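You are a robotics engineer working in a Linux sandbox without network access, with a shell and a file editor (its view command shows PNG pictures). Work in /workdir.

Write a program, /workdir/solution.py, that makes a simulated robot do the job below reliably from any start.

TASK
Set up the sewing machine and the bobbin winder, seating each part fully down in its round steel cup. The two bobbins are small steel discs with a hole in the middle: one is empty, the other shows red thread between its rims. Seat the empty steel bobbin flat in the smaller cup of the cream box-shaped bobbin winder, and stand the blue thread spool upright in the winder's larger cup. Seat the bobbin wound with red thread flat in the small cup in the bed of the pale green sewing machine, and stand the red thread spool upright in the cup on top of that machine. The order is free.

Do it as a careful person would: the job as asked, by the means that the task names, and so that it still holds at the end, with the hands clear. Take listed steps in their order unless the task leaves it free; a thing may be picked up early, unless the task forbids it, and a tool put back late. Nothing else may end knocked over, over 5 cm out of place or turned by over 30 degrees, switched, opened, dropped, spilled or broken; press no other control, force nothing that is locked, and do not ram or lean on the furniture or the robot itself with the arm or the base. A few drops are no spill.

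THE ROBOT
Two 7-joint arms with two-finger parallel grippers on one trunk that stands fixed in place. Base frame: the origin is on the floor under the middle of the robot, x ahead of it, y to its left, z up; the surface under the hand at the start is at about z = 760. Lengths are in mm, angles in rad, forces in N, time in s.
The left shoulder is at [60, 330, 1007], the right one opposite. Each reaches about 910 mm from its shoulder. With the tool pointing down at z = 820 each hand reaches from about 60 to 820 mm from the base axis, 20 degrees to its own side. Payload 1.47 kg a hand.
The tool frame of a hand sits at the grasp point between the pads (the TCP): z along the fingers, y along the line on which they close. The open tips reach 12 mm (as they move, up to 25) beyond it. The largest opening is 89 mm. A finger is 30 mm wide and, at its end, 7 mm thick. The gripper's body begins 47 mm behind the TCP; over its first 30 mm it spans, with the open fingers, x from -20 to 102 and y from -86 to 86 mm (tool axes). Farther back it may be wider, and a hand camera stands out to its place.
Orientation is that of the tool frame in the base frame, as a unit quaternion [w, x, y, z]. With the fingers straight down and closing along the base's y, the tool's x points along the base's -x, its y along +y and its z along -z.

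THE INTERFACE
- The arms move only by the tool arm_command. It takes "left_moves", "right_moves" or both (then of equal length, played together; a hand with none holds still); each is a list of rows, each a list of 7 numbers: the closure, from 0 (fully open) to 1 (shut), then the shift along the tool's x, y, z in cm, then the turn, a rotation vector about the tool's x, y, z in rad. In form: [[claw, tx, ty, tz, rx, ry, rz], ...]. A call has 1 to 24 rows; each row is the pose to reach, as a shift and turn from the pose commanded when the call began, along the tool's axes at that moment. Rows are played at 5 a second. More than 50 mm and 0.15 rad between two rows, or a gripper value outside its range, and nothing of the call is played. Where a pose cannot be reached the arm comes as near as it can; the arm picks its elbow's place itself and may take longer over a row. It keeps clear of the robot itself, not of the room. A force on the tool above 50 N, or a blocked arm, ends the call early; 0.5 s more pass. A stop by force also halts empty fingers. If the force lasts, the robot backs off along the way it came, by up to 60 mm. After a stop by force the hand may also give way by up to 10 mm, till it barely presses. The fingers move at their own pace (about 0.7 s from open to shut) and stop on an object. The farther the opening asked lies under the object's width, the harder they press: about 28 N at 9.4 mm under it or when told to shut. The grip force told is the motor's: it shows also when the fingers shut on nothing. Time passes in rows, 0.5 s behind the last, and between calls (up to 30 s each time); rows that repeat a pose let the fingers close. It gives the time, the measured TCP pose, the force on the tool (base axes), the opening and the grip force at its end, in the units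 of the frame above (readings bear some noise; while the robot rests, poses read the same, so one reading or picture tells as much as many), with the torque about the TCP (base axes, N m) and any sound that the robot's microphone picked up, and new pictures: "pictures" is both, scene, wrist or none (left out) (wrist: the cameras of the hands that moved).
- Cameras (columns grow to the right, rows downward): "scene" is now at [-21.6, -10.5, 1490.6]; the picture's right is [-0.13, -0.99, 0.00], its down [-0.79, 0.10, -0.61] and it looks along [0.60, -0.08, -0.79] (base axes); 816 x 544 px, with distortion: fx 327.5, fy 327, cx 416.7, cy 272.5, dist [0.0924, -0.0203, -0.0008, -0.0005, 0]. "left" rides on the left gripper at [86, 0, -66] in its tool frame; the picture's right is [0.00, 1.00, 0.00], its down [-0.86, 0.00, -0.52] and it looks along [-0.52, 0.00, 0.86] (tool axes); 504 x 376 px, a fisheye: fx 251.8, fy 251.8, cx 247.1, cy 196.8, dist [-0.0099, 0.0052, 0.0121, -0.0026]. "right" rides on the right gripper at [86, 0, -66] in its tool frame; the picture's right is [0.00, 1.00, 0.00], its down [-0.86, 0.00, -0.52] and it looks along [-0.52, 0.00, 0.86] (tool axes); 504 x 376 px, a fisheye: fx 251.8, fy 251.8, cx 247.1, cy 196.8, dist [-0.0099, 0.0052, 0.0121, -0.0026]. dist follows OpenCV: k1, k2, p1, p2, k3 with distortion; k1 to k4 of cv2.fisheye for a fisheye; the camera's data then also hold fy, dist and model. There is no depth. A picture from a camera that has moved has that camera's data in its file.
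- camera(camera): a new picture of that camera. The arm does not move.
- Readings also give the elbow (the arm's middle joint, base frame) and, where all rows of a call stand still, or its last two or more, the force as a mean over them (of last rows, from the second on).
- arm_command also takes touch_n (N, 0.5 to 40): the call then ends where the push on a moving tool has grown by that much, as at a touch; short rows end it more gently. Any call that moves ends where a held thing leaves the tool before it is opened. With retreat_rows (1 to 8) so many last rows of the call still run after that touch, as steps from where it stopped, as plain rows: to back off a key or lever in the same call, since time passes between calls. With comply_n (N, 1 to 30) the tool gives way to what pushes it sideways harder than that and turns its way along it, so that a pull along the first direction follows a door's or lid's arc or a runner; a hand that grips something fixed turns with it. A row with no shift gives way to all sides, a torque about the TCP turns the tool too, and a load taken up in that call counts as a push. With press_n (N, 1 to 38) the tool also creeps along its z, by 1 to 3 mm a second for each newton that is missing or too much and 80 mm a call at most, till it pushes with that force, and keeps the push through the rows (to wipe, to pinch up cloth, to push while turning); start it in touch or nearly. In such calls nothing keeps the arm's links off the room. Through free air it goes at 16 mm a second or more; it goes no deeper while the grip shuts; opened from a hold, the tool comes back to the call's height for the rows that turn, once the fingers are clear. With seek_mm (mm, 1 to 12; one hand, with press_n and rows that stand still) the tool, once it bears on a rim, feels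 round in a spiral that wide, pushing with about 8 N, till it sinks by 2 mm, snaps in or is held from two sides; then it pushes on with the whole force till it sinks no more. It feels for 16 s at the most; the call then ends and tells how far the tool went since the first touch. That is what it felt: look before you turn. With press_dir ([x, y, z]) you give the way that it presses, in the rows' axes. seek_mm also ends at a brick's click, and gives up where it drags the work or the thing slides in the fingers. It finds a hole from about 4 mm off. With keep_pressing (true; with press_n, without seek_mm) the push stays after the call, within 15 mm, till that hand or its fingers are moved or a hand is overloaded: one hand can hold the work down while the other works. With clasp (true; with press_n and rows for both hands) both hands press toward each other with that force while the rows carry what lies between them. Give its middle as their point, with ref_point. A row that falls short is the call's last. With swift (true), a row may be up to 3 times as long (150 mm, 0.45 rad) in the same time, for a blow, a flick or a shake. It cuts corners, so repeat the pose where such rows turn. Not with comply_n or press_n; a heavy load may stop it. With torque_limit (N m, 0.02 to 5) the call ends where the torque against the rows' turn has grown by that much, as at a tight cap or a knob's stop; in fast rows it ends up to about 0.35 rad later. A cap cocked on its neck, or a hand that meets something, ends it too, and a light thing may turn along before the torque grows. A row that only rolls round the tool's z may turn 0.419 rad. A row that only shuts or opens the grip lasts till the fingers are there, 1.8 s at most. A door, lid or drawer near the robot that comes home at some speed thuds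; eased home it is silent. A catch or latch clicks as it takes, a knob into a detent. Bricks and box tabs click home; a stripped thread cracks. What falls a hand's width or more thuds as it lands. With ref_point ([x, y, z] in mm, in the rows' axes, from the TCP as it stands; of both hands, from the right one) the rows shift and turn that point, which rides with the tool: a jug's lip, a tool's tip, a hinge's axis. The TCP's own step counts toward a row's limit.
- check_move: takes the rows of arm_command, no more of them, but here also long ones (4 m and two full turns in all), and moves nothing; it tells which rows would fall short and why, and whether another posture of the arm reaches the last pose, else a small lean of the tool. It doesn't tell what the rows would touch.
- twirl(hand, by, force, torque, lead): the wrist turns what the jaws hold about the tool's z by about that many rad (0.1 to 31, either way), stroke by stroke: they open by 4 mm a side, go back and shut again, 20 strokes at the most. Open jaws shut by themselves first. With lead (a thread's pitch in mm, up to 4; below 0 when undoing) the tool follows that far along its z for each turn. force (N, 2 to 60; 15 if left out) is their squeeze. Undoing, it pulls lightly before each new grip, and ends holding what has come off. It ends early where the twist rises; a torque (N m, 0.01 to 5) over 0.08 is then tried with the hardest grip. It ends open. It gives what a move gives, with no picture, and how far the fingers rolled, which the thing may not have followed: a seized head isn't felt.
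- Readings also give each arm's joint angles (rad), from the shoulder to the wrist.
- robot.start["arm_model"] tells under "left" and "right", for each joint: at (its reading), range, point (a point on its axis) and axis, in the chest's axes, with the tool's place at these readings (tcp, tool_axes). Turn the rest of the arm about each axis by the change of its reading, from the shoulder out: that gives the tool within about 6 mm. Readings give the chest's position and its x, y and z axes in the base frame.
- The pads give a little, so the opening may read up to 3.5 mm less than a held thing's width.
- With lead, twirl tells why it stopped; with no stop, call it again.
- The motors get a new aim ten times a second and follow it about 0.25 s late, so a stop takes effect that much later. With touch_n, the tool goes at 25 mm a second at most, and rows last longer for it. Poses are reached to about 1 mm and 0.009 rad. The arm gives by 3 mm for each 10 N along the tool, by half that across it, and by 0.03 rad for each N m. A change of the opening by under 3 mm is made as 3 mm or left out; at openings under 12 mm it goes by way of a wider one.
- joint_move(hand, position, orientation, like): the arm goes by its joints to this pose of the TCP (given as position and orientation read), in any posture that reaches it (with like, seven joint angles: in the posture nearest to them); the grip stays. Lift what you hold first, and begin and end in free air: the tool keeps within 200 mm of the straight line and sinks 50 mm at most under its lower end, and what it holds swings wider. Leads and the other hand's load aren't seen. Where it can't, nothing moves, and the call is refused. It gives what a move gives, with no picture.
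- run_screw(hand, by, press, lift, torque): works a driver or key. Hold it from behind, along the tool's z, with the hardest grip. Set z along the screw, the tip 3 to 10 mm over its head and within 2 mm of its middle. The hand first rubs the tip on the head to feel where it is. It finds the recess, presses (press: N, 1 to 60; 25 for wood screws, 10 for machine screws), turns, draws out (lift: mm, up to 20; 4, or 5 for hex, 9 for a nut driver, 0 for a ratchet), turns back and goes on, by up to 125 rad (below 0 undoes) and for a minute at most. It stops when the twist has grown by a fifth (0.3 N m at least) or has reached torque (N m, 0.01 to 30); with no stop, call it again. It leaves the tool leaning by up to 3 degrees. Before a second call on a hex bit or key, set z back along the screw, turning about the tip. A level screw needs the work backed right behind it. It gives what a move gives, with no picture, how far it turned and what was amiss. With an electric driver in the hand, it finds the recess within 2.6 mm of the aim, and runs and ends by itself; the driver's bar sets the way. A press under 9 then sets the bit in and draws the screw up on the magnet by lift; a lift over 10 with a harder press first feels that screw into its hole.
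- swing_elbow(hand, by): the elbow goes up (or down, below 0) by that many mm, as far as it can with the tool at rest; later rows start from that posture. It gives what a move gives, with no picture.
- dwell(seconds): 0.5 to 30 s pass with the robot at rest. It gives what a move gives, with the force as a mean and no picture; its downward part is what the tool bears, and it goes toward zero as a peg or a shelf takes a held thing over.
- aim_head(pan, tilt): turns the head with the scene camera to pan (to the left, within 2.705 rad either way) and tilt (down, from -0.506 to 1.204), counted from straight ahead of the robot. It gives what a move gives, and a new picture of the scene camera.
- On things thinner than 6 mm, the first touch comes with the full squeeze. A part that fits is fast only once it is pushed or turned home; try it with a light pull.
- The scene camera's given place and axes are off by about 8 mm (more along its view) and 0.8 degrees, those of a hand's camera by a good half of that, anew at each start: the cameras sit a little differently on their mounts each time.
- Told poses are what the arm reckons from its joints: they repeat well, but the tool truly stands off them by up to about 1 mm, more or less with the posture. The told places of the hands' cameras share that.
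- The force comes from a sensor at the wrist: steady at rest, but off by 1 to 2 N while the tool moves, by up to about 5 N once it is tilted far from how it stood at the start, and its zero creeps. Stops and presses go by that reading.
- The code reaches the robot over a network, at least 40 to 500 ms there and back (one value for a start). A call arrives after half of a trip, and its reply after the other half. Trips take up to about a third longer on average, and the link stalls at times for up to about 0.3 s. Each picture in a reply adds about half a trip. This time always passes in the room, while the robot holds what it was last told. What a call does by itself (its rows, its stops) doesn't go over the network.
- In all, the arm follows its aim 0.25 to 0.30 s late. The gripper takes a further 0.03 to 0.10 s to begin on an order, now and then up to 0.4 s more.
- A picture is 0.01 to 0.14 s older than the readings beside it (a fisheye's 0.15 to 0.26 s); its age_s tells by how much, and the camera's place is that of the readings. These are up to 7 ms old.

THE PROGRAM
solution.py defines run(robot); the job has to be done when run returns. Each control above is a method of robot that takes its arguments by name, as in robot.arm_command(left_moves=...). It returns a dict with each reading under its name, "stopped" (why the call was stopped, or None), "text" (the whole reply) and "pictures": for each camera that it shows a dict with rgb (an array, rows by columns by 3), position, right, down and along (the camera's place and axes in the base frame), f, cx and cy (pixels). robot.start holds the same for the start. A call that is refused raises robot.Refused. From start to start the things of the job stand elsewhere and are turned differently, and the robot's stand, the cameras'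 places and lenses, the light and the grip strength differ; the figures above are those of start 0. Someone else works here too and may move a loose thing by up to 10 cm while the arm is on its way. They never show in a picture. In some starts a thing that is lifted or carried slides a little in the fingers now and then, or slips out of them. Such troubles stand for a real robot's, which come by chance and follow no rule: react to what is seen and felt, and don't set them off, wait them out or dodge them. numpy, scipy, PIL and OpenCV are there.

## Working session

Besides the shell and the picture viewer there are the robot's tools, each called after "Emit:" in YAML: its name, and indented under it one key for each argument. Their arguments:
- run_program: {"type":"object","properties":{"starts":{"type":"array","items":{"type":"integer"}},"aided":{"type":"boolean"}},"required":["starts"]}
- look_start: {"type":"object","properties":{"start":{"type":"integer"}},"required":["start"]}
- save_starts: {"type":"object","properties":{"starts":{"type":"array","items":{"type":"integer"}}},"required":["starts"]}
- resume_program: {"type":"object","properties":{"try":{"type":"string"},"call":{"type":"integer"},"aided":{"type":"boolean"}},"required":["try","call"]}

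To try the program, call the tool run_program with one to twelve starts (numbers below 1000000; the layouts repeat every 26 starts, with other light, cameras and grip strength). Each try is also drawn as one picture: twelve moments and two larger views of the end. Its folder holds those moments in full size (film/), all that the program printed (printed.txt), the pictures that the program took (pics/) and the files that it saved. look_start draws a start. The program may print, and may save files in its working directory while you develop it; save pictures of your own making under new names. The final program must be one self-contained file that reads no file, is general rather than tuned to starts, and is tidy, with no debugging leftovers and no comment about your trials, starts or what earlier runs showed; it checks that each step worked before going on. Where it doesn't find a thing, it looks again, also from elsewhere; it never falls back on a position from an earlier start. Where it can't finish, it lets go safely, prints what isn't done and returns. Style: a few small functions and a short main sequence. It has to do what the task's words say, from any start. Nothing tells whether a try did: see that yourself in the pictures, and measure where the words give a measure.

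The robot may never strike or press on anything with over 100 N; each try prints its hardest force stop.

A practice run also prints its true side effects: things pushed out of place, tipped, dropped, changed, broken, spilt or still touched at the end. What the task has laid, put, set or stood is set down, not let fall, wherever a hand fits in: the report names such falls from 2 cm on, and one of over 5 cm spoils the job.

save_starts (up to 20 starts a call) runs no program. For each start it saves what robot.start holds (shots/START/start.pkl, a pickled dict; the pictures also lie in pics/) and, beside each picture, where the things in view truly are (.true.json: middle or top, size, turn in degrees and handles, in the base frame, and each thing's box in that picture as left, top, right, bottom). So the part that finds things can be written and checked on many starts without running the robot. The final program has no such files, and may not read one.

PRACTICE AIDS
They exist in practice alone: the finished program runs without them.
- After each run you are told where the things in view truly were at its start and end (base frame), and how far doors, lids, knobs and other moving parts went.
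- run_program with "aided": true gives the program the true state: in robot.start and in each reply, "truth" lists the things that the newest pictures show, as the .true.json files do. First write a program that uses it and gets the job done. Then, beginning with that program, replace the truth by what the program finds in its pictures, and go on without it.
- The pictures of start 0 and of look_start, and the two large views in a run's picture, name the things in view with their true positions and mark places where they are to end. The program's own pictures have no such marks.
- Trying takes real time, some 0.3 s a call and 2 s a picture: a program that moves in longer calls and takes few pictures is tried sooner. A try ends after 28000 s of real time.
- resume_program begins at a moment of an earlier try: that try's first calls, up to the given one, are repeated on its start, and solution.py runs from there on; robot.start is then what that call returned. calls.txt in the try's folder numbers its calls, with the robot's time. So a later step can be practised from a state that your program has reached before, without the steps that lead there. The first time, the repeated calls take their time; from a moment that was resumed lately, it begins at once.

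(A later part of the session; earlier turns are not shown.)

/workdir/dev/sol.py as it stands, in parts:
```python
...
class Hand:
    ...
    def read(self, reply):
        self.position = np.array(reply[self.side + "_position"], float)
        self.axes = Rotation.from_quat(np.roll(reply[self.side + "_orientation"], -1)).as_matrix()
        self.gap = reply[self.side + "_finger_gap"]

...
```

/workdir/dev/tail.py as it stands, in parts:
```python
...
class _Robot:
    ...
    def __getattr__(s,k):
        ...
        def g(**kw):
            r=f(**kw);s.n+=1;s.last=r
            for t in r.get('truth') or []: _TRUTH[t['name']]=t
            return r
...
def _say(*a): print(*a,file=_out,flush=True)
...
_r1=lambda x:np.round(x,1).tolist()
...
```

Emit:
run_program:
  starts: [1,3,6,8,19,21,2,9]
  aided: true

```text
start 1: the program ran to its end; ended at 420 s after 259 calls; force stops 0; side effects: none; picture: runs/012_start1/film.png
truly, at the start (base frame, mm): bare steel bobbin middle [486.0, 126.0, 766.0], turned 92.0 degrees; bobbin winder's chuck top [605.0, 140.0, 804.0], turned -90.0 degrees; blue thread spool middle [436.0, 390.0, 781.0], turned 129.0 degrees; bobbin winder's spool cup top [605.0, 60.0, 803.0], turned -90.0 degrees; red bobbin middle [433.0, -78.0, 766.0], turned -159.0 degrees; sewing machine's bobbin cup top [564.0, -240.0, 813.0], turned -90.0 degrees; red thread spool middle [416.0, -343.0, 781.0], turned -31.0 degrees; sewing machine's spool cup top [626.0, -290.0, 1028.0], turned -90.0 degrees; sewing machine sew key middle [586.0, -148.0, 925.0], slid to -0.0 (shut 0.0, open 2.0); button press lever middle [629.0, 348.0, 1082.0], turned to 0.0 degrees (shut 0.0, open 66.0); sewing machine foot lifter middle [626.0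, -102.0, 943.0], turned to 40.0 degrees (shut 0.0, open 40.0)
truly, at the end (base frame, mm): bare steel bobbin middle [605.0, 140.0, 810.0], turned 89.0 degrees; bobbin winder's chuck top [605.0, 140.0, 804.0], turned -82.0 degrees; blue thread spool middle [606.0, 60.0, 824.0], turned 127.0 degrees; bobbin winder's spool cup top [605.0, 60.0, 803.0], turned -90.0 degrees; red bobbin middle [564.0, -240.0, 819.0], turned -163.0 degrees; sewing machine's bobbin cup top [564.0, -240.0, 813.0], turned -90.0 degrees; red thread spool middle [626.0, -290.0, 1049.0], turned -31.0 degrees; sewing machine's spool cup top [626.0, -290.0, 1028.0], turned -90.0 degrees; button press lever middle [629.0, 348.0, 1082.0], turned to 0.0 degrees (shut 0.0, open 66.0); sewing machine hand wheel middle [626.0, -486.0, 970.0], turned to 0.0 degrees (shut 0.0, open 180.0); sewing machine sew key middle [586.0, -148.0, 925.0], slid to -0.0 (shut 0.0, open 2.0); sewing machine switch middle [568.0, -420.0, 850.0], turned to -7.0 degrees (shut -7.0, open 7.0); sewing machine middle [626.0, -280.0, 899.0], turned -90.0 degrees
truly, parts that move: sewing machine sew key slides from 0 (shut) to 2 (open) mm: -0 at the start, -0 to -0 on the way, -0 at the end; button press lever turns from 0 (shut) to 66 (open) degrees: 0 at the start, 0 to 0 on the way, 0 at the end; sewing machine foot lifter turns from 0 (shut) to 40 (open) degrees: 40 at the start, 40 to 40 on the way, 40 at the end; sewing machine hand wheel turns from 0 (shut) to 180 (open) degrees: -0 at the start, -0 to -0 on the way, 0 at the end; sewing machine switch turns from -7 (shut) to 7 (open) degrees: -7 at the start, -7 to -7 on the way, -7 at the end; bobbin winder spindle turns from 0 (shut) to 90 (open) degrees: -0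 at the start, -0 to 8.1 on the way, 8.1 at the end; bobbin winder switch turns from -7 (shut) to 7 (open) degrees: -7 at the start, -7 to -7 on the way, -7 at the end; button press ram slides from 0 (shut) to 76 (open) mm: 0 at the start, 0 to 0 on the way, 0 at the end
All four parts are seated.

start 3: the program ran to its end; ended at 534 s after 296 calls; force stops 0; side effects: none; picture: runs/012_start3/film.png
truly, at the start (base frame, mm): bare steel bobbin middle [464.0, 194.0, 766.0], turned 105.0 degrees; bobbin winder's chuck top [605.0, 90.0, 804.0], turned -90.0 degrees; blue thread spool middle [342.0, 128.0, 781.0], turned 72.0 degrees; bobbin winder's spool cup top [605.0, 10.0, 803.0], turned -90.0 degrees; red bobbin middle [427.0, -122.0, 766.0], turned -5.0 degrees; sewing machine's bobbin cup top [564.0, -290.0, 813.0], turned -90.0 degrees; red thread spool middle [365.0, -217.0, 781.0], turned 95.0 degrees; sewing machine's spool cup top [626.0, -340.0, 1028.0], turned -90.0 degrees; button press lever middle [629.0, 298.0, 1082.0], turned to 0.0 degrees (shut 0.0, open 66.0); sewing machine sew key middle [586.0, -198.0, 925.0], slid to -0.0 (shut 0.0, open 2.0); sewing machine foot lifter middle [626.0, -153.0, 943.0], turned to 40.0 degrees (shut 0.0, open 40.0)
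truly, at the end (base frame, mm): bare steel bobbin middle [606.0, 90.0, 810.0], turned 123.0 degrees; bobbin winder's chuck top [605.0, 90.0, 804.0], turned -88.0 degrees; blue thread spool middle [606.0, 10.0, 824.0], turned 78.0 degrees; bobbin winder's spool cup top [605.0, 10.0, 803.0], turned -90.0 degrees; red bobbin middle [563.0, -290.0, 819.0], turned 25.0 degrees; sewing machine's bobbin cup top [564.0, -290.0, 813.0], turned -90.0 degrees; red thread spool middle [626.0, -340.0, 1049.0], turned 95.0 degrees; sewing machine's spool cup top [626.0, -340.0, 1028.0], turned -90.0 degrees; button press lever middle [629.0, 298.0, 1082.0], turned to 0.0 degrees (shut 0.0, open 66.0); sewing machine sew key middle [586.0, -198.0, 925.0], slid to -0.0 (shut 0.0, open 2.0); sewing machine hand wheel middle [626.0, -536.0, 970.0], turned to 0.0 degrees (shut 0.0, open 180.0); sewing machine foot lifter middle [626.0, -153.0, 943.0], turned to 39.9 degrees (shut 0.0, open 40.0); sewing machine middle [626.0, -330.0, 899.0], turned -90.0 degrees; sewing machine switch middle [568.0, -470.0, 850.0], turned to -7.0 degrees (shut -7.0, open 7.0); sewing machine needle bar middle [614.0, -198.0, 880.0], slid to 0.4 (shut 0.0, open 15.0)
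truly, parts that move: button press lever turns from 0 (shut) to 66 (open) degrees: 0 at the start, 0 to 0 on the way, 0 at the end; sewing machine sew key slides from 0 (shut) to 2 (open) mm: -0 at the start, -0 to -0 on the way, -0 at the end; sewing machine foot lifter turns from 0 (shut) to 40 (open) degrees: 40 at the start, 39.9 to 40 on the way, 39.9 at the end; sewing machine hand wheel turns from 0 (shut) to 180 (open) degrees: -0 at the start, -0 to -0 on the way, 0 at the end; sewing machine switch turns from -7 (shut) to 7 (open) degrees: -7 at the start, -7 to -7 on the way, -7 at the end; sewing machine needle bar slides from 0 (shut) to 15 (open) mm: 0.3 at the start, 0.3 to 0.4 on the way, 0.4 at the end; bobbin winder spindle turns from 0 (shut) to 90 (open) degrees: -0 at the start, -0 to 2.5 on the way, 2.5 at the end; bobbin winder switch turns from -7 (shut) to 7 (open) degrees: -7 at the start, -7 to -7 on the way, -7 at the end
red bobbin: stopped in row 4 (right hand): the held thing left the tool; the commanded pose is now the measured one
All four parts are seated.

start 6: the program ran to its end; ended at 471 s after 283 calls; force stops 0; side effects: none; picture: runs/012_start6/film.png
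truly, at the start (base frame, mm): bare steel bobbin middle [438.0, 262.0, 766.0], turned -55.0 degrees; bobbin winder's chuck top [555.0, 140.0, 804.0], turned -90.0 degrees; blue thread spool middle [388.0, 411.0, 781.0], turned -167.0 degrees; bobbin winder's spool cup top [555.0, 60.0, 803.0], turned -90.0 degrees; red bobbin middle [378.0, -110.0, 766.0], turned 52.0 degrees; sewing machine's bobbin cup top [514.0, -240.0, 813.0], turned -90.0 degrees; red thread spool middle [287.0, -92.0, 781.0], turned 105.0 degrees; sewing machine's spool cup top [576.0, -290.0, 1028.0], turned -90.0 degrees; button press lever middle [579.0, 348.0, 1082.0], turned to 0.0 degrees (shut 0.0, open 66.0); sewing machine sew key middle [536.0, -148.0, 925.0], slid to -0.0 (shut 0.0, open 2.0); sewing machine foot lifter middle [576.0, -102.0, 943.0], turned to 40.0 degrees (shut 0.0, open 40.0)
truly, at the end (base frame, mm): bare steel bobbin middle [556.0, 141.0, 810.0], turned -58.0 degrees; bobbin winder's chuck top [555.0, 140.0, 804.0], turned -89.0 degrees; blue thread spool middle [555.0, 60.0, 824.0], turned -168.0 degrees; bobbin winder's spool cup top [555.0, 60.0, 803.0], turned -90.0 degrees; red bobbin middle [514.0, -240.0, 819.0], turned 56.0 degrees; sewing machine's bobbin cup top [514.0, -240.0, 813.0], turned -90.0 degrees; red thread spool middle [575.0, -289.0, 1049.0], turned 105.0 degrees; sewing machine's spool cup top [576.0, -290.0, 1028.0], turned -90.0 degrees; button press lever middle [579.0, 348.0, 1082.0], turned to 0.0 degrees (shut 0.0, open 66.0); sewing machine hand wheel middle [576.0, -486.0, 970.0], turned to 0.0 degrees (shut 0.0, open 180.0); sewing machine sew key middle [536.0, -148.0, 925.0], slid to -0.0 (shut 0.0, open 2.0); sewing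 machine middle [576.0, -280.0, 899.0], turned -90.0 degrees; sewing machine switch middle [518.0, -420.0, 850.0], turned to -7.0 degrees (shut -7.0, open 7.0); button press ram middle [651.0, 379.0, 937.0], slid to 0.0 (shut 0.0, open 76.0); sewing machine foot lifter middle [576.0, -102.0, 943.0], turned to 40.0 degrees (shut 0.0, open 40.0)
truly, parts that move: button press lever turns from 0 (shut) to 66 (open) degrees: 0 at the start, 0 to 0 on the way, 0 at the end; sewing machine sew key slides from 0 (shut) to 2 (open) mm: -0 at the start, -0 to -0 on the way, -0 at the end; sewing machine foot lifter turns from 0 (shut) to 40 (open) degrees: 40 at the start, 40 to 40 on the way, 40 at the end; button press ram slides from 0 (shut) to 76 (open) mm: 0 at the start, 0 to 0 on the way, 0 at the end; sewing machine hand wheel turns from 0 (shut) to 180 (open) degrees: -0 at the start, -0 to -0 on the way, 0 at the end; sewing machine switch turns from -7 (shut) to 7 (open) degrees: -7 at the start, -7 to -7 on the way, -7 at the end; bobbin winder spindle turns from 0 (shut) to 90 (open) degrees: -0 at the start, -0.4 to 1.4 on the way, 1.4 at the end; bobbin winder switch turns from -7 (shut) to 7 (open) degrees: -7 at the start, -7 to -7 on the way, -7 at the end
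blue thread spool: it has moved
All four parts are seated.

start 8: the program ran to its end; ended at 436 s after 271 calls; force stops 0; side effects: none; picture: runs/012_start8/film.png
truly, at the start (base frame, mm): bare steel bobbin middle [507.0, 132.0, 766.0], turned -110.0 degrees; bobbin winder's chuck top [655.0, 140.0, 804.0], turned -90.0 degrees; blue thread spool middle [477.0, 449.0, 781.0], turned 25.0 degrees; bobbin winder's spool cup top [655.0, 60.0, 803.0], turned -90.0 degrees; red bobbin middle [485.0, -125.0, 766.0], turned -10.0 degrees; sewing machine's bobbin cup top [614.0, -240.0, 813.0], turned -90.0 degrees; red thread spool middle [535.0, -64.0, 781.0], turned -25.0 degrees; sewing machine's spool cup top [676.0, -290.0, 1028.0], turned -90.0 degrees; button press lever middle [679.0, 348.0, 1082.0], turned to 0.0 degrees (shut 0.0, open 66.0); sewing machine sew key middle [636.0, -148.0, 925.0], slid to -0.0 (shut 0.0, open 2.0)
truly, at the end (base frame, mm): bare steel bobbin middle [656.0, 140.0, 810.0], turned -102.0 degrees; bobbin winder's chuck top [655.0, 140.0, 804.0], turned -86.0 degrees; blue thread spool middle [655.0, 61.0, 824.0], turned 26.0 degrees; bobbin winder's spool cup top [655.0, 60.0, 803.0], turned -90.0 degrees; red bobbin middle [615.0, -240.0, 819.0], turned -11.0 degrees; sewing machine's bobbin cup top [614.0, -240.0, 813.0], turned -90.0 degrees; red thread spool middle [677.0, -290.0, 1049.0], turned -25.0 degrees; sewing machine's spool cup top [676.0, -290.0, 1028.0], turned -90.0 degrees; button press lever middle [679.0, 348.0, 1082.0], turned to 0.0 degrees (shut 0.0, open 66.0); sewing machine hand wheel middle [676.0, -486.0, 970.0], turned to -0.0 degrees (shut 0.0, open 180.0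)
truly, parts that move: button press lever turns from 0 (shut) to 66 (open) degrees: 0 at the start, 0 to 0 on the way, 0 at the end; sewing machine sew key slides from 0 (shut) to 2 (open) mm: -0 at the start, -0 to -0 on the way, -0 at the end; sewing machine hand wheel turns from 0 (shut) to 180 (open) degrees: 0 at the start, 0 to 0 on the way, -0 at the end; bobbin winder switch turns from -7 (shut) to 7 (open) degrees: -7 at the start, -7 to -7 on the way, -7 at the end; bobbin winder spindle turns from 0 (shut) to 90 (open) degrees: -0 at the start, -6.4 to 3.6 on the way, 3.6 at the end; button press ram slides from 0 (shut) to 76 (open) mm: 0 at the start, 0 to 0 on the way, 0 at the end; sewing machine foot lifter turns from 0 (shut) to 40 (open) degrees: 40 at the start, 40 to 40 on the way, 40 at the end; sewing machine needle bar slides from 0 (shut) to 15 (open) mm: 0.3 at the start, 0.3 to 0.3 on the way, 0.3 at the end
All four parts are seated.

start 19: the program ran to its end; ended at 418 s after 262 calls; force stops 1, the hardest at 50 N; side effects: none; picture: runs/012_start19/film.png
truly, at the start (base frame, mm): bare steel bobbin middle [405.0, 186.0, 766.0], turned -63.0 degrees; bobbin winder's chuck top [555.0, 90.0, 804.0], turned -90.0 degrees; blue thread spool middle [383.0, 72.0, 781.0], turned 54.0 degrees; bobbin winder's spool cup top [555.0, 10.0, 803.0], turned -90.0 degrees; red bobbin middle [363.0, -254.0, 766.0], turned -83.0 degrees; sewing machine's bobbin cup top [514.0, -290.0, 813.0], turned -90.0 degrees; red thread spool middle [274.0, -486.0, 781.0], turned 87.0 degrees; sewing machine's spool cup top [576.0, -340.0, 1028.0], turned -90.0 degrees; button press lever middle [579.0, 298.0, 1082.0], turned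 to 0.0 degrees (shut 0.0, open 66.0); sewing machine foot lifter middle [576.0, -153.0, 943.0], turned to 40.0 degrees (shut 0.0, open 40.0)
truly, at the end (base frame, mm): bare steel bobbin middle [556.0, 90.0, 810.0], turned -59.0 degrees; bobbin winder's chuck top [555.0, 90.0, 804.0], turned -91.0 degrees; blue thread spool middle [555.0, 9.0, 824.0], turned 54.0 degrees; bobbin winder's spool cup top [555.0, 10.0, 803.0], turned -90.0 degrees; red bobbin middle [515.0, -289.0, 819.0], turned -78.0 degrees; sewing machine's bobbin cup top [514.0, -290.0, 813.0], turned -90.0 degrees; red thread spool middle [576.0, -341.0, 1049.0], turned 148.0 degrees; sewing machine's spool cup top [576.0, -340.0, 1028.0], turned -90.0 degrees; button press lever middle [579.0, 298.0, 1082.0], turned to 0.0 degrees (shut 0.0, open 66.0); sewing machine sew key middle [536.0, -198.0, 925.0], slid to -0.0 (shut 0.0, open 2.0); sewing machine hand wheel middle [576.0, -536.0, 970.0], turned to -0.0 degrees (shut 0.0, open 180.0); sewing machine foot lifter middle [576.0, -153.0, 943.0], turned to 40.0 degrees (shut 0.0, open 40.0); sewing machine middle [576.0, -330.0, 899.0], turned -90.0 degrees; button press ram middle [651.0, 329.0, 937.0], slid to 0.0 (shut 0.0, open 76.0); sewing machine switch middle [518.0, -470.0, 850.0], turned to -7.0 degrees (shut -7.0, open 7.0); sewing machine presser foot middle [578.0, -198.0, 852.0], slid to 16.0 (shut 0.0, open 16.0)
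truly, parts that move: button press lever turns from 0 (shut) to 66 (open) degrees: 0 at the start, 0 to 0 on the way, 0 at the end; sewing machine foot lifter turns from 0 (shut) to 40 (open) degrees: 40 at the start, 40 to 40 on the way, 40 at the end; button press ram slides from 0 (shut) to 76 (open) mm: 0 at the start, 0 to 0 on the way, 0 at the end; sewing machine sew key slides from 0 (shut) to 2 (open) mm: -0 at the start, -0 to -0 on the way, -0 at the end; sewing machine hand wheel turns from 0 (shut) to 180 (open) degrees: -0 at the start, -0 to -0 on the way, -0 at the end; sewing machine switch turns from -7 (shut) to 7 (open) degrees: -7 at the start, -7 to -7 on the way, -7 at the end; sewing machine presser foot slides from 0 (shut) to 16 (open) mm: 16 at the start, 16 to 16 on the way, 16 at the end; bobbin winder spindle turns from 0 (shut) to 90 (open) degrees: -0 at the start, -1 to -0 on the way, -1 at the end
All four parts are seated.

start 21: the program ran to its end; ended at 469 s after 261 calls; force stops 0; side effects: none; picture: runs/012_start21/film.png
truly, at the start (base frame, mm): bare steel bobbin middle [549.0, 206.0, 766.0], turned 134.0 degrees; bobbin winder's chuck top [655.0, 90.0, 804.0], turned -90.0 degrees; blue thread spool middle [562.0, 156.0, 781.0], turned -70.0 degrees; bobbin winder's spool cup top [655.0, 10.0, 803.0], turned -90.0 degrees; red bobbin middle [505.0, -161.0, 766.0], turned 109.0 degrees; sewing machine's bobbin cup top [614.0, -290.0, 813.0], turned -90.0 degrees; red thread spool middle [407.0, -269.0, 781.0], turned -35.0 degrees; sewing machine's spool cup top [676.0, -340.0, 1028.0], turned -90.0 degrees; button press lever middle [679.0, 298.0, 1082.0], turned to 0.0 degrees (shut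 0.0, open 66.0)
truly, at the end (base frame, mm): bare steel bobbin middle [656.0, 90.0, 810.0], turned 124.0 degrees; bobbin winder's chuck top [655.0, 90.0, 804.0], turned -88.0 degrees; blue thread spool middle [656.0, 11.0, 824.0], turned -64.0 degrees; bobbin winder's spool cup top [655.0, 10.0, 803.0], turned -90.0 degrees; red bobbin middle [614.0, -290.0, 819.0], turned 103.0 degrees; sewing machine's bobbin cup top [614.0, -290.0, 813.0], turned -90.0 degrees; red thread spool middle [676.0, -340.0, 1049.0], turned -34.0 degrees; sewing machine's spool cup top [676.0, -340.0, 1028.0], turned -90.0 degrees; button press lever middle [679.0, 298.0, 1082.0], turned to 0.0 degrees (shut 0.0, open 66.0); sewing machine sew key middle [636.0, -198.0, 925.0], slid to -0.0 (shut 0.0, open 2.0)
truly, parts that move: button press lever turns from 0 (shut) to 66 (open) degrees: 0 at the start, 0 to 0 on the way, 0 at the end; sewing machine sew key slides from 0 (shut) to 2 (open) mm: -0 at the start, -0 to -0 on the way, -0 at the end; bobbin winder switch turns from -7 (shut) to 7 (open) degrees: -7 at the start, -7 to -7 on the way, -7 at the end; bobbin winder spindle turns from 0 (shut) to 90 (open) degrees: -0 at the start, -0 to 2 on the way, 2 at the end; button press ram slides from 0 (shut) to 76 (open) mm: 0 at the start, 0 to 0 on the way, 0 at the end; wool winder crank turns from 0 (shut) to 180 (open) degrees: 0 at the start, 0 to 0 on the way, 0 at the end; wool winder spindle turns from 0 (shut) to 90 (open) degrees: 0 at the start, 0 to 0 on the way, 0 at the end; sewing machine foot lifter turns from 0 (shut) to 40 (open) degrees: 40 at the start, 39.9 to 40 on the way, 39.9 at the end
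All four parts are seated.

start 2: the program ran to its end; ended at 492 s after 259 calls; force stops 0; side effects: none; picture: runs/012_start2/film.png
truly, at the start (base frame, mm): bare steel bobbin middle [418.0, 287.0, 766.0], turned 52.0 degrees; bobbin winder's chuck top [555.0, 140.0, 804.0], turned -90.0 degrees; blue thread spool middle [380.0, 360.0, 781.0], turned 58.0 degrees; bobbin winder's spool cup top [555.0, 60.0, 803.0], turned -90.0 degrees; red bobbin middle [374.0, -119.0, 766.0], turned 58.0 degrees; sewing machine's bobbin cup top [514.0, -240.0, 813.0], turned -90.0 degrees; red thread spool middle [433.0, -102.0, 781.0], turned -20.0 degrees; sewing machine's spool cup top [576.0, -290.0, 1028.0], turned -90.0 degrees; button press lever middle [579.0, 348.0, 1082.0], turned to 0.0 degrees (shut 0.0, open 66.0); sewing machine sew key middle [536.0, -148.0, 925.0], slid to -0.0 (shut 0.0, open 2.0); sewing machine foot lifter middle [576.0, -102.0, 943.0], turned to 40.0 degrees (shut 0.0, open 40.0); sewing machine needle bar middle [564.0, -148.0, 880.0], slid to 0.3 (shut 0.0, open 15.0); sewing machine presser foot middle [578.0, -148.0, 852.0], slid to 16.0 (shut 0.0, open 16.0); sewing machine middle [576.0, -280.0, 899.0], turned -90.0 degrees
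truly, at the end (base frame, mm): bare steel bobbin middle [556.0, 140.0, 810.0], turned 34.0 degrees; bobbin winder's chuck top [555.0, 140.0, 804.0], turned -89.0 degrees; blue thread spool middle [556.0, 61.0, 824.0], turned 58.0 degrees; bobbin winder's spool cup top [555.0, 60.0, 803.0], turned -90.0 degrees; red bobbin middle [513.0, -239.0, 819.0], turned 58.0 degrees; sewing machine's bobbin cup top [514.0, -240.0, 813.0], turned -90.0 degrees; red thread spool middle [576.0, -291.0, 1049.0], turned -30.0 degrees; sewing machine's spool cup top [576.0, -290.0, 1028.0], turned -90.0 degrees; button press lever middle [579.0, 348.0, 1082.0], turned to 0.0 degrees (shut 0.0, open 66.0); sewing machine hand wheel middle [576.0, -486.0, 970.0], turned to -0.0 degrees (shut 0.0, open 180.0); sewing machine sew key middle [536.0, -148.0, 925.0], slid to -0.0 (shut 0.0, open 2.0); sewing machine middle [576.0, -280.0, 899.0], turned -90.0 degrees; sewing machine switch middle [518.0, -420.0, 850.0], turned to -7.0 degrees (shut -7.0, open 7.0); button press ram middle [651.0, 379.0, 937.0], slid to 0.0 (shut 0.0, open 76.0); sewing machine foot lifter middle [576.0, -102.0, 943.0], turned to 39.9 degrees (shut 0.0, open 40.0); sewing machine needle bar middle [564.0, -148.0, 880.0], slid to 0.4 (shut 0.0, open 15.0)
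truly, parts that move: button press lever turns from 0 (shut) to 66 (open) degrees: 0 at the start, 0 to 0 on the way, 0 at the end; sewing machine sew key slides from 0 (shut) to 2 (open) mm: -0 at the start, -0 to -0 on the way, -0 at the end; sewing machine foot lifter turns from 0 (shut) to 40 (open) degrees: 40 at the start, 39.9 to 40 on the way, 39.9 at the end; sewing machine needle bar slides from 0 (shut) to 15 (open) mm: 0.3 at the start, 0.3 to 0.4 on the way, 0.4 at the end; sewing machine presser foot slides from 0 (shut) to 16 (open) mm: 16 at the start, 16 to 16 on the way, 16 at the end; button press ram slides from 0 (shut) to 76 (open) mm: 0 at the start, 0 to 0 on the way, 0 at the end; sewing machine hand wheel turns from 0 (shut) to 180 (open) degrees: -0 at the start, -0 to -0 on the way, -0 at the end; sewing machine switch turns from -7 (shut) to 7 (open) degrees: -7 at the start, -7 to -7 on the way, -7 at the end
All four parts are seated.

start 9: the program ran to its end; ended at 538 s after 301 calls; force stops 0; side effects: none; picture: runs/012_start9/film.png
truly, at the start (base frame, mm): bare steel bobbin middle [458.0, 174.0, 766.0], turned 155.0 degrees; bobbin winder's chuck top [605.0, 140.0, 804.0], turned -90.0 degrees; blue thread spool middle [482.0, 481.0, 781.0], turned 121.0 degrees; bobbin winder's spool cup top [605.0, 60.0, 803.0], turned -90.0 degrees; red bobbin middle [421.0, -138.0, 766.0], turned 45.0 degrees; sewing machine's bobbin cup top [564.0, -240.0, 813.0], turned -90.0 degrees; red thread spool middle [349.0, -105.0, 781.0], turned 72.0 degrees; sewing machine's spool cup top [626.0, -290.0, 1028.0], turned -90.0 degrees; button press lever middle [629.0, 348.0, 1082.0], turned to 0.0 degrees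 (shut 0.0, open 66.0); sewing machine sew key middle [586.0, -148.0, 925.0], slid to -0.0 (shut 0.0, open 2.0); sewing machine foot lifter middle [626.0, -102.0, 943.0], turned to 40.0 degrees (shut 0.0, open 40.0); sewing machine needle bar middle [614.0, -148.0, 880.0], slid to 0.3 (shut 0.0, open 15.0)
truly, at the end (base frame, mm): bare steel bobbin middle [604.0, 141.0, 810.0], turned 164.0 degrees; bobbin winder's chuck top [605.0, 140.0, 804.0], turned -91.0 degrees; blue thread spool middle [605.0, 61.0, 824.0], turned 122.0 degrees; bobbin winder's spool cup top [605.0, 60.0, 803.0], turned -90.0 degrees; red bobbin middle [566.0, -239.0, 819.0], turned 47.0 degrees; sewing machine's bobbin cup top [564.0, -240.0, 813.0], turned -90.0 degrees; red thread spool middle [626.0, -290.0, 1049.0], turned 36.0 degrees; sewing machine's spool cup top [626.0, -290.0, 1028.0], turned -90.0 degrees; button press lever middle [629.0, 348.0, 1082.0], turned to 0.0 degrees (shut 0.0, open 66.0); sewing machine hand wheel middle [626.0, -486.0, 970.0], turned to -0.0 degrees (shut 0.0, open 180.0); sewing machine sew key middle [586.0, -148.0, 925.0], slid to -0.0 (shut 0.0, open 2.0); sewing machine switch middle [568.0, -420.0, 850.0], turned to -7.0 degrees (shut -7.0, open 7.0); sewing machine middle [626.0, -280.0, 899.0], turned -90.0 degrees
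truly, parts that move: button press lever turns from 0 (shut) to 66 (open) degrees: 0 at the start, 0 to 0 on the way, 0 at the end; sewing machine sew key slides from 0 (shut) to 2 (open) mm: -0 at the start, -0 to -0 on the way, -0 at the end; sewing machine foot lifter turns from 0 (shut) to 40 (open) degrees: 40 at the start, 39.9 to 40 on the way, 39.9 at the end; sewing machine needle bar slides from 0 (shut) to 15 (open) mm: 0.3 at the start, 0.3 to 0.4 on the way, 0.4 at the end; sewing machine hand wheel turns from 0 (shut) to 180 (open) degrees: 0 at the start, 0 to 0 on the way, -0 at the end; sewing machine switch turns from -7 (shut) to 7 (open) degrees: -7 at the start, -7 to -7 on the way, -7 at the end; bobbin winder switch turns from -7 (shut) to 7 (open) degrees: -7 at the start, -7 to -7 on the way, -7 at the end; bobbin winder spindle turns from 0 (shut) to 90 (open) degrees: -0 at the start, -1.6 to -0 on the way, -1.4 at the end
red thread spool: stopped in row 7 (right hand): the held thing left the tool; the commanded pose is now the measured one
All four parts are seated.
```

```bash
cd /workdir; cat runs/012_start19/dev.txt; grep -n -i -E "stop|force" runs/012_start19/calls.txt | head; sed -n 105,135p runs/012_start19/calls.txt; for d in runs/012_*; do stat -c '%y %n' $d/film.png $d/printed.txt | tail -1; done
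```

```text
blue thread spool call 4
left mount [-1.0, -2.5, -3.3, 0.4, -0.4, -0.1] cups [[0.3, 0.0], [-0.4, -0.5]]
  search 2 0.05 [162.0, -62.3, 40.3] tilt 49 0
  cup 0.82 [0.3, 0.2]
  search 7 0.32 [-0.1, 0.1, -0.2] tilt 0 0
  search 2 0.48 [0.3, 0.1, 0.1] tilt 1 0
  found [0.2, 0.1, 0.0]
  pick 0.49 [15.3, 0.0, 43.8] 32.0 call 44
  lower [-0.1, -1.0, 0.1]
  search 2 0.54 [-0.6, 0.3, -0.1] tilt 1 0
  seated True [-0.8, -0.8, 0.0]
red thread spool call 61
right mount [1.1, -0.4, -3.5, -0.6, -1.3, -0.4] cups [[1.9, -0.6], [0.6, -1.3]]
  search 2 0.16 [292.0, 102.7, 258.9] tilt 89 0
  cup 0.74 [0.7, -0.8]
  search 7 0.44 [0.4, -0.6, 0.0] tilt 1 0
  search 2 0.54 [0.3, -0.2, 1.5] tilt 2 0
  found [0.7, -1.1, 0.0]
  pick 0.56 [14.8, -0.0, 44.0] 29.6 call 107
  lower [-0.1, -0.0, 0.2]
  search 2 0.56 [0.2, -0.0, 0.3] tilt 1 0
  seated True [-0.0, -0.3, 0.0]
empty bobbin call 124
  search 2 0.10 [144.8, -97.0, 38.7] tilt 4 0
  cup 0.87 [1.1, 0.3]
  search 7 0.39 [-0.9, 0.3, 0.7] tilt 4 0
  search 2 0.55 [-0.2, 0.1, -0.2] tilt 1 0
  found [-0.3, 0.1, 0.0]
  pick 0.39 [9.8, -0.0, 32.5] 20.0 call 160
  lower [0.1, -0.4, 1.5]
  search 2 0.47 [-0.0, 1.1, -0.6] tilt 11 0
  seated True [-0.8, -0.8, 0.0]
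red bobbin call 177
  search 2 0.05 [158.6, -36.5, 50.6] tilt 42 0
  cup 0.73 [1.3, 0.3]
  search 7 0.50 [1.1, 0.5, -0.3] tilt 8 0
  search 2 0.56 [0.7, 0.1, 0.0] tilt 5 0
  found [0.5, -0.1, 0.0]
  pick 0.48 [9.8, -0.0, 31.9] 19.5 call 213
  lower [0.9, 0.7, 1.4]
  search 2 0.53 [1.5, -0.1, -0.8] tilt 1 0
  seated True [0.3, 0.7, 0.0]
blue thread spool call 230
  search 2 0.55 [-0.3, 0.7, -0.1] tilt 1 0
  seated True [-0.5, -0.5, 0.0]
red thread spool call 238
  search 2 0.53 [-1.0, 0.5, 1.1] tilt 1 0
  seated True [-0.3, -0.2, 0.0]
empty bobbin call 246
  search 2 0.48 [-0.6, 0.6, -0.3] tilt 7 0
  seated True [-0.8, -0.4, 0.0]
red bobbin call 254
  search 2 0.53 [0.9, 0.4, -0.1] tilt 4 0
  seated True [0.6, 0.7, 0.0]
105 167.9 s camera
106 170.3 s arm_command
107 171.9 s arm_command
108 173.2 s arm_command
109 176.0 s arm_command
110 178.5 s arm_command
111 180.1 s arm_command
112 181.4 s arm_command
113 184.3 s arm_command
114 185.4 s arm_command
115 186.8 s arm_command
116 188.9 s arm_command
117 190.9 s arm_command
118 193.4 s arm_command
119 193.5 s camera
120 195.0 s arm_command
121 195.1 s camera
122 197.5 s arm_command
123 199.6 s arm_command
124 201.4 s arm_command
125 203.9 s arm_command
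126 206.1 s arm_command
127 206.2 s camera
128 207.7 s arm_command
129 207.8 s camera
130 210.2 s arm_command
131 211.9 s arm_command
132 213.7 s arm_command
133 215.0 s arm_command
134 216.8 s arm_command
135 216.9 s camera
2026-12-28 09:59:55.152349824 +0000 runs/012_start1/printed.txt
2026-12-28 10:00:27.784348430 +0000 runs/012_start19/printed.txt
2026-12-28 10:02:40.076342778 +0000 runs/012_start2/printed.txt
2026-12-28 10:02:23.694643131 +0000 runs/012_start21/printed.txt
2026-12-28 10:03:16.456341224 +0000 runs/012_start3/printed.txt
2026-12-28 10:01:40.612345319 +0000 runs/012_start6/printed.txt
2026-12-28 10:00:52.744347364 +0000 runs/012_start8/printed.txt
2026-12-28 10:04:37.576930881 +0000 runs/012_start9/printed.txt
```

```bash
cd /workdir && for s in 1 3 6 8 21 2 9; do echo == $s; grep -v -E "seated True|search 2 0.0" runs/012_start$s/dev.txt | head -n -8 | cut -c1-110; done
```

```text
== 1
blue thread spool call 4
left mount [-2.0, -0.1, 2.5, -0.6, -0.2, -0.1] cups [[0.5, 0.5], [-0.5, -0.1]]
  cup 0.71 [0.1, -0.1]
  search 7 0.47 [-0.6, -0.3, 0.8] tilt 1 0
  search 2 0.52 [-0.3, -0.5, 0.7] tilt 1 0
  found [-0.0, -0.4, 0.0]
  pick 0.47 [15.7, 0.0, 43.3] 30.4 call 44
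  lower [0.4, 0.2, 0.4]
  search 2 0.47 [-1.1, 0.4, 1.1] tilt 2 0
red thread spool call 61
right mount [2.5, -3.3, 4.2, -0.7, -0.8, 0.2] cups [[0.3, 0.0], [-0.6, -0.4]]
  search 2 0.14 [199.0, 12.2, 258.3] tilt 89 0
  cup 0.69 [0.5, -0.4]
  search 7 0.45 [0.0, -0.7, 0.1] tilt 1 0
  search 2 0.52 [0.2, 0.1, 0.9] tilt 1 0
  found [0.7, -0.0, 0.0]
  pick 0.49 [15.2, -0.0, 43.7] 29.4 call 103
  lower [-0.2, 0.6, 0.1]
  search 2 0.50 [0.8, -0.0, -0.1] tilt 1 0
empty bobbin call 120
  cup 0.72 [0.0, 0.1]
  search 7 0.50 [-1.4, 0.3, 0.8] tilt 1 0
  search 2 0.48 [-0.5, -0.2, 0.6] tilt 2 0
  found [0.3, 0.0, 0.0]
  pick 0.41 [10.0, 0.0, 31.4] 20.8 call 156
  lower [0.2, -0.7, 3.4]
  search 2 0.46 [0.0, 0.0, -0.1] tilt 1 0
red bobbin call 174
  cup 0.56 [-0.5, -0.3]
  search 7 0.55 [0.4, -0.1, 0.1] tilt 1 0
  search 2 0.46 [0.8, -0.4, -0.1] tilt 4 0
  found [0.5, -0.0, 0.0]
  pick 0.39 [9.8, -0.0, 31.6] 20.5 call 210
  lower [0.6, -0.4, 1.2]
  search 2 0.45 [-0.3, -0.7, -0.3] tilt 1 0
== 3
blue thread spool call 4
left mount [-1.0, 5.4, -0.8, -0.0, -0.5, -0.2] cups [[2.7, -0.8], [2.0, -1.2]]
  cup 0.89 [1.6, -0.4]
  search 7 0.23 [1.0, -0.5, -0.0] tilt 1 0
  search 2 0.49 [1.0, -0.7, 0.6] tilt 1 0
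  found [1.0, -0.8, 0.0]
  pick 0.48 [15.8, 0.0, 42.9] 30.4 call 44
  lower [-0.0, -0.2, 0.3]
  search 2 0.46 [1.5, -0.4, 1.2] tilt 1 0
red thread spool call 61
right mount [-1.3, -6.3, 1.3, -0.5, 0.1, 0.1] cups [[0.2, 0.2], [-0.9, 0.4]]
  search 2 0.16 [248.7, -164.0, 258.2] tilt 87 0
  cup 0.82 [-0.2, -0.2]
  search 7 0.39 [0.1, 0.2, -0.1] tilt 0 0
  search 2 0.53 [0.8, -0.0, -0.4] tilt 1 0
  found [0.2, 0.1, 0.0]
  pick 0.49 [15.3, -0.0, 42.8] 30.8 call 103
  lower [0.4, 0.5, 0.1]
  search 2 0.53 [-0.4, 0.5, 0.2] tilt 1 0
empty bobbin call 120
  search 2 0.14 [142.0, -105.3, 48.6] tilt 44 0
  cup 0.85 [1.4, -0.1]
  search 7 0.47 [1.2, -0.2, 0.3] tilt 3 0
  search 2 0.47 [1.4, 0.1, 0.1] tilt 3 0
  found [1.6, -0.0, 0.0]
  pick 0.45 [10.0, -0.0, 31.2] 20.7 call 156
  lower [0.4, -0.3, 3.8]
  search 2 0.50 [1.3, -0.3, 0.1] tilt 3 0
red bobbin call 173
  cup 0.83 [-0.7, -0.1]
  search 7 0.48 [-0.5, -0.0, 0.2] tilt 3 0
  search 2 0.49 [-0.5, -0.0, -0.0] tilt 1 0
  found [-0.5, -0.0, 0.0]
  pick 0.45 [9.7, -0.0, 31.9] 20.7 call 209
  insert SETBACK stopped in row 4 (right hand): the held thing left the tool; the comma
  cup 0.82 [-0.4, -0.1]
  search 7 0.47 [-0.3, -0.1, -0.4] tilt 2 0
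  search 2 0.50 [-0.3, -0.2, -0.5] tilt 1 0
  found [-0.8, -0.1, 0.0]
  pick 0.45 [10.2, -0.0, 31.2] 20.7 call 247
  lower [-0.0, 0.1, 1.6]
  search 2 0.47 [1.2, -1.0, -1.1] tilt 5 0
== 6
blue thread spool call 4
left mount [-6.1, -1.3, -1.9, 0.1, 0.6, -0.2] cups [[0.9, 0.1], [0.4, 0.5]]
  cup 0.73 [0.5, 0.5]
  search 7 0.42 [-0.2, 0.9, -0.4] tilt 1 0
  search 2 0.55 [0.1, 0.1, 0.1] tilt 1 0
  found [0.1, 0.1, 0.0]
  pick SETBACK it has moved
  cup 0.75 [0.5, 0.6]
  search 7 0.42 [-7.2, -56.1, -0.4] tilt 1 0
  search 2 0.56 [0.7, 0.4, -0.0] tilt 1 0
  search 2 0.55 [0.4, 0.1, 0.1] tilt 1 0
  found [0.2, 0.1, 0.0]
  pick 0.52 [16.7, 0.0, 43.8] 32.0 call 68
  lower [-0.2, -0.4, 0.1]
  search 2 0.51 [-0.7, -0.1, 0.1] tilt 2 0
red thread spool call 85
right mount [-2.8, -0.3, -5.5, 0.3, 0.8, -0.8] cups [[0.1, 0.3], [-0.4, -0.1]]
  search 2 0.20 [282.6, -247.2, 256.3] tilt 56 0
  cup 0.71 [-0.1, -0.0]
  search 7 0.37 [-0.2, -0.1, 0.5] tilt 1 0
  search 2 0.54 [0.9, -0.8, -0.7] tilt 1 0
  found [0.6, -0.7, 0.0]
  pick 0.48 [15.3, -0.0, 43.3] 29.9 call 127
  lower [-0.2, 0.9, 0.0]
  search 2 0.52 [0.6, 0.1, -0.3] tilt 1 0
empty bobbin call 144
  search 2 0.14 [124.0, -121.6, 42.6] tilt 41 0
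  cup 0.86 [1.1, 0.9]
  search 7 0.43 [0.3, 0.6, -0.3] tilt 4 0
  search 2 0.49 [-0.9, 0.3, 0.3] tilt 2 0
  found [-0.2, 0.4, 0.0]
  pick 0.37 [10.4, -0.0, 31.1] 19.4 call 180
  lower [0.1, 0.2, 2.7]
  search 2 0.45 [0.6, 0.4, -0.9] tilt 3 0
red bobbin call 198
  cup 0.69 [-0.5, -0.2]
  search 7 0.44 [-0.7, 0.8, -0.2] tilt 7 0
  search 2 0.47 [-0.7, -0.6, 0.1] tilt 4 0
  found [-0.4, -0.3, 0.0]
  pick 0.45 [10.0, -0.0, 32.3] 19.4 call 234
  lower [-0.1, 0.6, 0.5]
  search 2 0.49 [0.9, -0.2, -1.1] tilt 3 0
== 8
blue thread spool call 4
left mount [3.4, -6.5, -0.9, 0.7, 1.1, -0.4] cups [[0.9, -0.2], [0.8, -1.2]]
  cup 0.85 [0.9, 0.2]
  search 7 0.45 [0.2, 0.1, 0.8] tilt 4 0
  search 2 0.51 [-0.0, -0.4, 0.8] tilt 1 0
  found [0.6, -0.2, 0.0]
  pick 0.45 [15.7, -0.0, 42.9] 30.8 call 44
  lower [0.4, 0.3, 10.8]
  lower [-0.2, 0.3, 10.7]
  lower [0.2, 0.5, -0.3]
  search 2 0.48 [-0.3, 0.1, -0.2] tilt 1 0
red thread spool call 65
right mount [3.2, 0.4, -1.6, 0.3, -0.4, -0.5] cups [[-0.1, -0.7], [-0.6, -0.9]]
  search 2 0.15 [127.6, -265.4, 267.2] tilt 88 0
  cup 0.68 [0.9, 0.1]
  search 7 0.55 [0.4, 0.0, 0.4] tilt 1 0
  search 2 0.59 [0.9, -0.1, -0.0] tilt 1 0
  found [1.1, -0.2, 0.0]
  pick 0.51 [16.2, -0.0, 43.8] 30.8 call 107
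  lower [0.1, -0.5, -0.7]
  search 2 0.52 [-0.2, 0.0, 0.3] tilt 1 0
empty bobbin call 125
  cup 0.85 [1.3, 0.8]
  search 7 0.27 [1.0, -0.7, -1.2] tilt 4 0
  search 2 0.52 [-0.9, -0.8, 0.1] tilt 3 0
  found [-0.6, -0.7, 0.0]
  pick 0.39 [10.2, 0.0, 31.7] 20.0 call 161
  lower [0.3, -1.1, 5.8]
  lower [0.6, 0.3, 5.9]
  lower [-0.2, 0.4, 5.6]
  lower [0.2, -0.8, 5.6]
  lower [-0.1, 0.7, 1.8]
  search 2 0.42 [0.6, -0.7, -0.4] tilt 13 0
red bobbin call 186
  cup 0.68 [-0.2, -0.2]
  search 7 0.24 [-0.4, 0.4, 0.0] tilt 4 0
  search 2 0.52 [0.0, 0.0, -0.1] tilt 3 0
  found [0.1, -0.4, 0.0]
  pick 0.48 [9.9, -0.0, 31.3] 20.8 call 222
  lower [0.1, 0.3, 1.4]
  search 2 0.50 [-0.1, 0.8, -0.1] tilt 2 0
== 21
blue thread spool call 4
left mount [0.8, 2.5, 7.8, 0.1, 0.2, -0.2] cups [[0.9, -0.2], [0.8, -0.4]]
  cup 0.77 [0.1, 0.0]
  search 7 0.51 [0.6, -0.4, 0.5] tilt 1 0
  search 2 0.50 [0.2, -0.1, -0.0] tilt 0 0
  found [0.2, -0.1, 0.0]
  pick 0.5 [15.5, -0.0, 42.7] 31.2 call 44
  lower [0.1, 0.3, 0.2]
  search 2 0.48 [-0.2, -0.2, 0.8] tilt 1 0
red thread spool call 62
right mount [-5.5, 0.3, -3.7, 0.2, 0.6, 0.3] cups [[0.4, -0.2], [-0.4, -0.7]]
  search 2 0.15 [256.7, -112.7, 260.5] tilt 90 0
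  cup 0.72 [0.2, -0.4]
  search 7 0.49 [0.4, -0.0, 0.1] tilt 1 0
  search 2 0.58 [0.6, 0.1, 0.1] tilt 1 0
  found [0.5, 0.1, 0.0]
  pick 0.52 [15.5, 0.0, 43.9] 29.9 call 104
  lower [0.4, 0.1, 0.0]
  search 2 0.51 [-0.6, 0.0, 1.2] tilt 1 0
empty bobbin call 121
  cup 0.72 [-0.1, -0.1]
  search 7 0.44 [0.1, -0.3, -0.2] tilt 2 0
  search 2 0.51 [-0.4, -0.4, 0.4] tilt 1 0
  found [-0.1, -0.2, 0.0]
  pick 0.45 [10.7, 0.0, 31.8] 20.5 call 157
  lower [0.1, 0.0, 1.9]
  search 2 0.54 [-0.6, -0.2, 0.3] tilt 1 0
red bobbin call 175
  cup 0.72 [-0.0, -0.2]
  search 7 0.44 [0.5, 0.7, -0.0] tilt 2 0
  search 2 0.45 [0.1, 0.5, 0.0] tilt 4 0
  found [0.1, 0.4, 0.0]
  pick 0.4 [10.2, -0.0, 31.7] 19.6 call 211
  lower [0.0, -0.0, 1.2]
  search 2 0.45 [0.9, 0.0, -0.3] tilt 3 0
== 2
blue thread spool call 4
left mount [-0.1, 2.1, -0.6, 0.1, -0.5, 0.1] cups [[-0.4, 1.0], [-0.5, 1.0]]
  cup 0.91 [-0.3, 1.0]
  search 7 0.44 [-1.5, 1.0, 0.4] tilt 3 0
  search 2 0.55 [0.7, -0.4, -1.7] tilt 0 0
  found [-0.8, -0.7, 0.0]
  pick 0.5 [15.6, 0.0, 43.3] 32.0 call 44
  lower [0.5, 0.0, -0.2]
  search 2 0.51 [0.0, 0.7, -0.4] tilt 1 0
red thread spool call 61
right mount [0.0, -0.6, 1.3, -0.0, -1.2, -0.0] cups [[0.4, 0.3], [0.1, -0.2]]
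  search 2 0.16 [133.3, -231.7, 257.5] tilt 89 0
  cup 0.45 [0.3, -0.6]
  search 7 0.55 [-0.1, 0.4, -0.0] tilt 0 0
  search 2 0.59 [1.1, 0.0, -0.8] tilt 1 0
  found [0.3, 0.1, 0.0]
  pick 0.52 [16.8, -0.0, 43.3] 31.2 call 103
  lower [-0.0, -0.1, -0.2]
  search 2 0.52 [-0.4, 0.1, 0.1] tilt 1 0
empty bobbin call 121
  search 2 0.14 [134.2, -146.4, 50.0] tilt 43 0
  cup 0.93 [-0.4, 0.3]
  search 7 0.46 [-1.1, 0.3, 0.0] tilt 4 0
  search 2 0.49 [-1.2, 0.5, -0.0] tilt 2 0
  found [-0.9, 0.4, 0.0]
  pick 0.45 [9.4, 0.0, 31.9] 20.8 call 157
  lower [0.6, -0.2, 1.6]
  search 2 0.52 [-0.4, -0.1, -0.6] tilt 0 0
red bobbin call 174
  cup 0.8 [-0.4, 0.0]
  search 7 0.52 [-0.3, -0.2, 0.0] tilt 1 0
  search 2 0.49 [-0.2, -0.4, -0.1] tilt 4 0
  found [-0.4, -0.1, 0.0]
  pick 0.42 [10.0, 0.0, 31.1] 19.2 call 210
  lower [-0.2, 0.8, 1.8]
  search 2 0.48 [0.3, 0.1, -0.4] tilt 5 0
== 9
blue thread spool call 4
left mount [1.3, 0.7, -10.1, 0.1, 0.6, 0.4] cups [[0.4, 0.1], [0.1, 0.4]]
  cup 0.8 [-0.3, 0.4]
  search 7 0.50 [-0.9, -0.1, 1.5] tilt 3 0
  search 2 0.51 [0.2, 0.6, -0.5] tilt 0 0
  found [-0.3, 0.6, 0.0]
  pick 0.51 [15.8, 0.0, 43.1] 29.6 call 44
  lower [0.4, -0.1, 0.1]
  search 2 0.50 [0.3, -0.2, 0.0] tilt 1 0
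red thread spool call 62
right mount [-0.1, -0.6, -2.6, 0.4, 0.1, -1.0] cups [[1.4, 0.2], [0.6, -0.2]]
  search 2 0.17 [267.6, -228.2, 258.2] tilt 89 0
  cup 0.71 [1.3, -0.5]
  search 7 0.34 [0.9, 0.1, -0.2] tilt 0 0
  search 2 0.57 [1.1, 0.4, 0.0] tilt 1 0
  found [1.0, 0.4, 0.0]
  pick 0.52 [15.7, -0.0, 43.0] 31.6 call 104
  insert SETBACK stopped in row 7 (right hand): the held thing left the tool; the comma
  search 2 0.15 [106.6, -39.7, 261.7] tilt 89 0
  cup 0.68 [1.3, -0.7]
  search 7 0.51 [1.0, 0.3, 0.7] tilt 1 0
  search 2 0.54 [1.7, -0.2, 0.0] tilt 0 0
  found [1.6, -0.2, 0.0]
  pick 0.5 [15.3, -0.0, 43.9] 32.0 call 145
  lower [-0.1, 0.1, 0.7]
  search 2 0.54 [0.3, -1.3, 0.8] tilt 1 0
empty bobbin call 163
  search 2 0.13 [150.4, -33.7, 45.3] tilt 42 0
  cup 0.79 [0.4, 0.4]
  search 7 0.49 [-0.1, 0.9, 0.4] tilt 6 0
  search 2 0.43 [-0.2, 0.9, 0.1] tilt 6 0
  found [0.4, 0.2, 0.0]
  pick 0.48 [9.7, 0.0, 31.2] 20.7 call 199
  lower [0.2, 0.1, 2.7]
  search 2 0.49 [1.3, -0.4, -0.6] tilt 3 0
red bobbin call 216
  cup 0.76 [1.2, -0.1]
  search 7 0.55 [1.1, 0.5, 0.0] tilt 1 0
  search 2 0.46 [1.3, 0.8, -0.6] tilt 6 0
  found [0.4, 0.0, 0.0]
  pick 0.4 [10.1, 0.0, 32.2] 20.4 call 252
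  lower [0.6, -0.1, 1.2]
  search 2 0.46 [1.1, -0.7, -0.3] tilt 1 0
```

```bash
cd /workdir && python - <<'E'
s=open('dev/tail.py').read()
s=s.replace("""            for t in r.get('truth') or []: _TRUTH""","""            if r.get('stopped') and ('touch' not in r['stopped'] or 'touch_n' not in kw):
                sd='left' if 'left_moves' in kw else 'right';_say('  STOP call',s.n,r['stopped'][:150],_r1(r[sd+'_position']),_r1(r[sd+'_ft_force']))
            for t in r.get('truth') or []: _TRUTH""")
open('dev/tail.py','w').write(s)
E
cat dev/sol.py dev/tail.py > solution.py; ls runs/012_start19/ runs/012_start19/film; cat runs/012_start19/printed.txt; sed -n 95,108p runs/012_start19/calls.txt
```

```text
runs/012_start19/:
calls.txt
dev.txt
film
film.png
log.pkl
pics
printed.txt
solution.py

runs/012_start19/film:
00_0s.png
01_26s.png
02_46s.png
03_75s.png
04_102s.png
05_120s.png
06_155s.png
07_184s.png
08_233s.png
09_289s.png
10_344s.png
11_418s.png
All four parts are seated.
95 157.7 s arm_command
96 157.8 s camera
97 160.1 s arm_command
98 160.2 s camera
99 162.7 s check_move
100 162.8 s check_move
101 162.9 s check_move
102 164.3 s arm_command
103 165.6 s arm_command
104 167.8 s arm_command
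105 167.9 s camera
106 170.3 s arm_command
107 171.9 s arm_command
108 173.2 s arm_command
```

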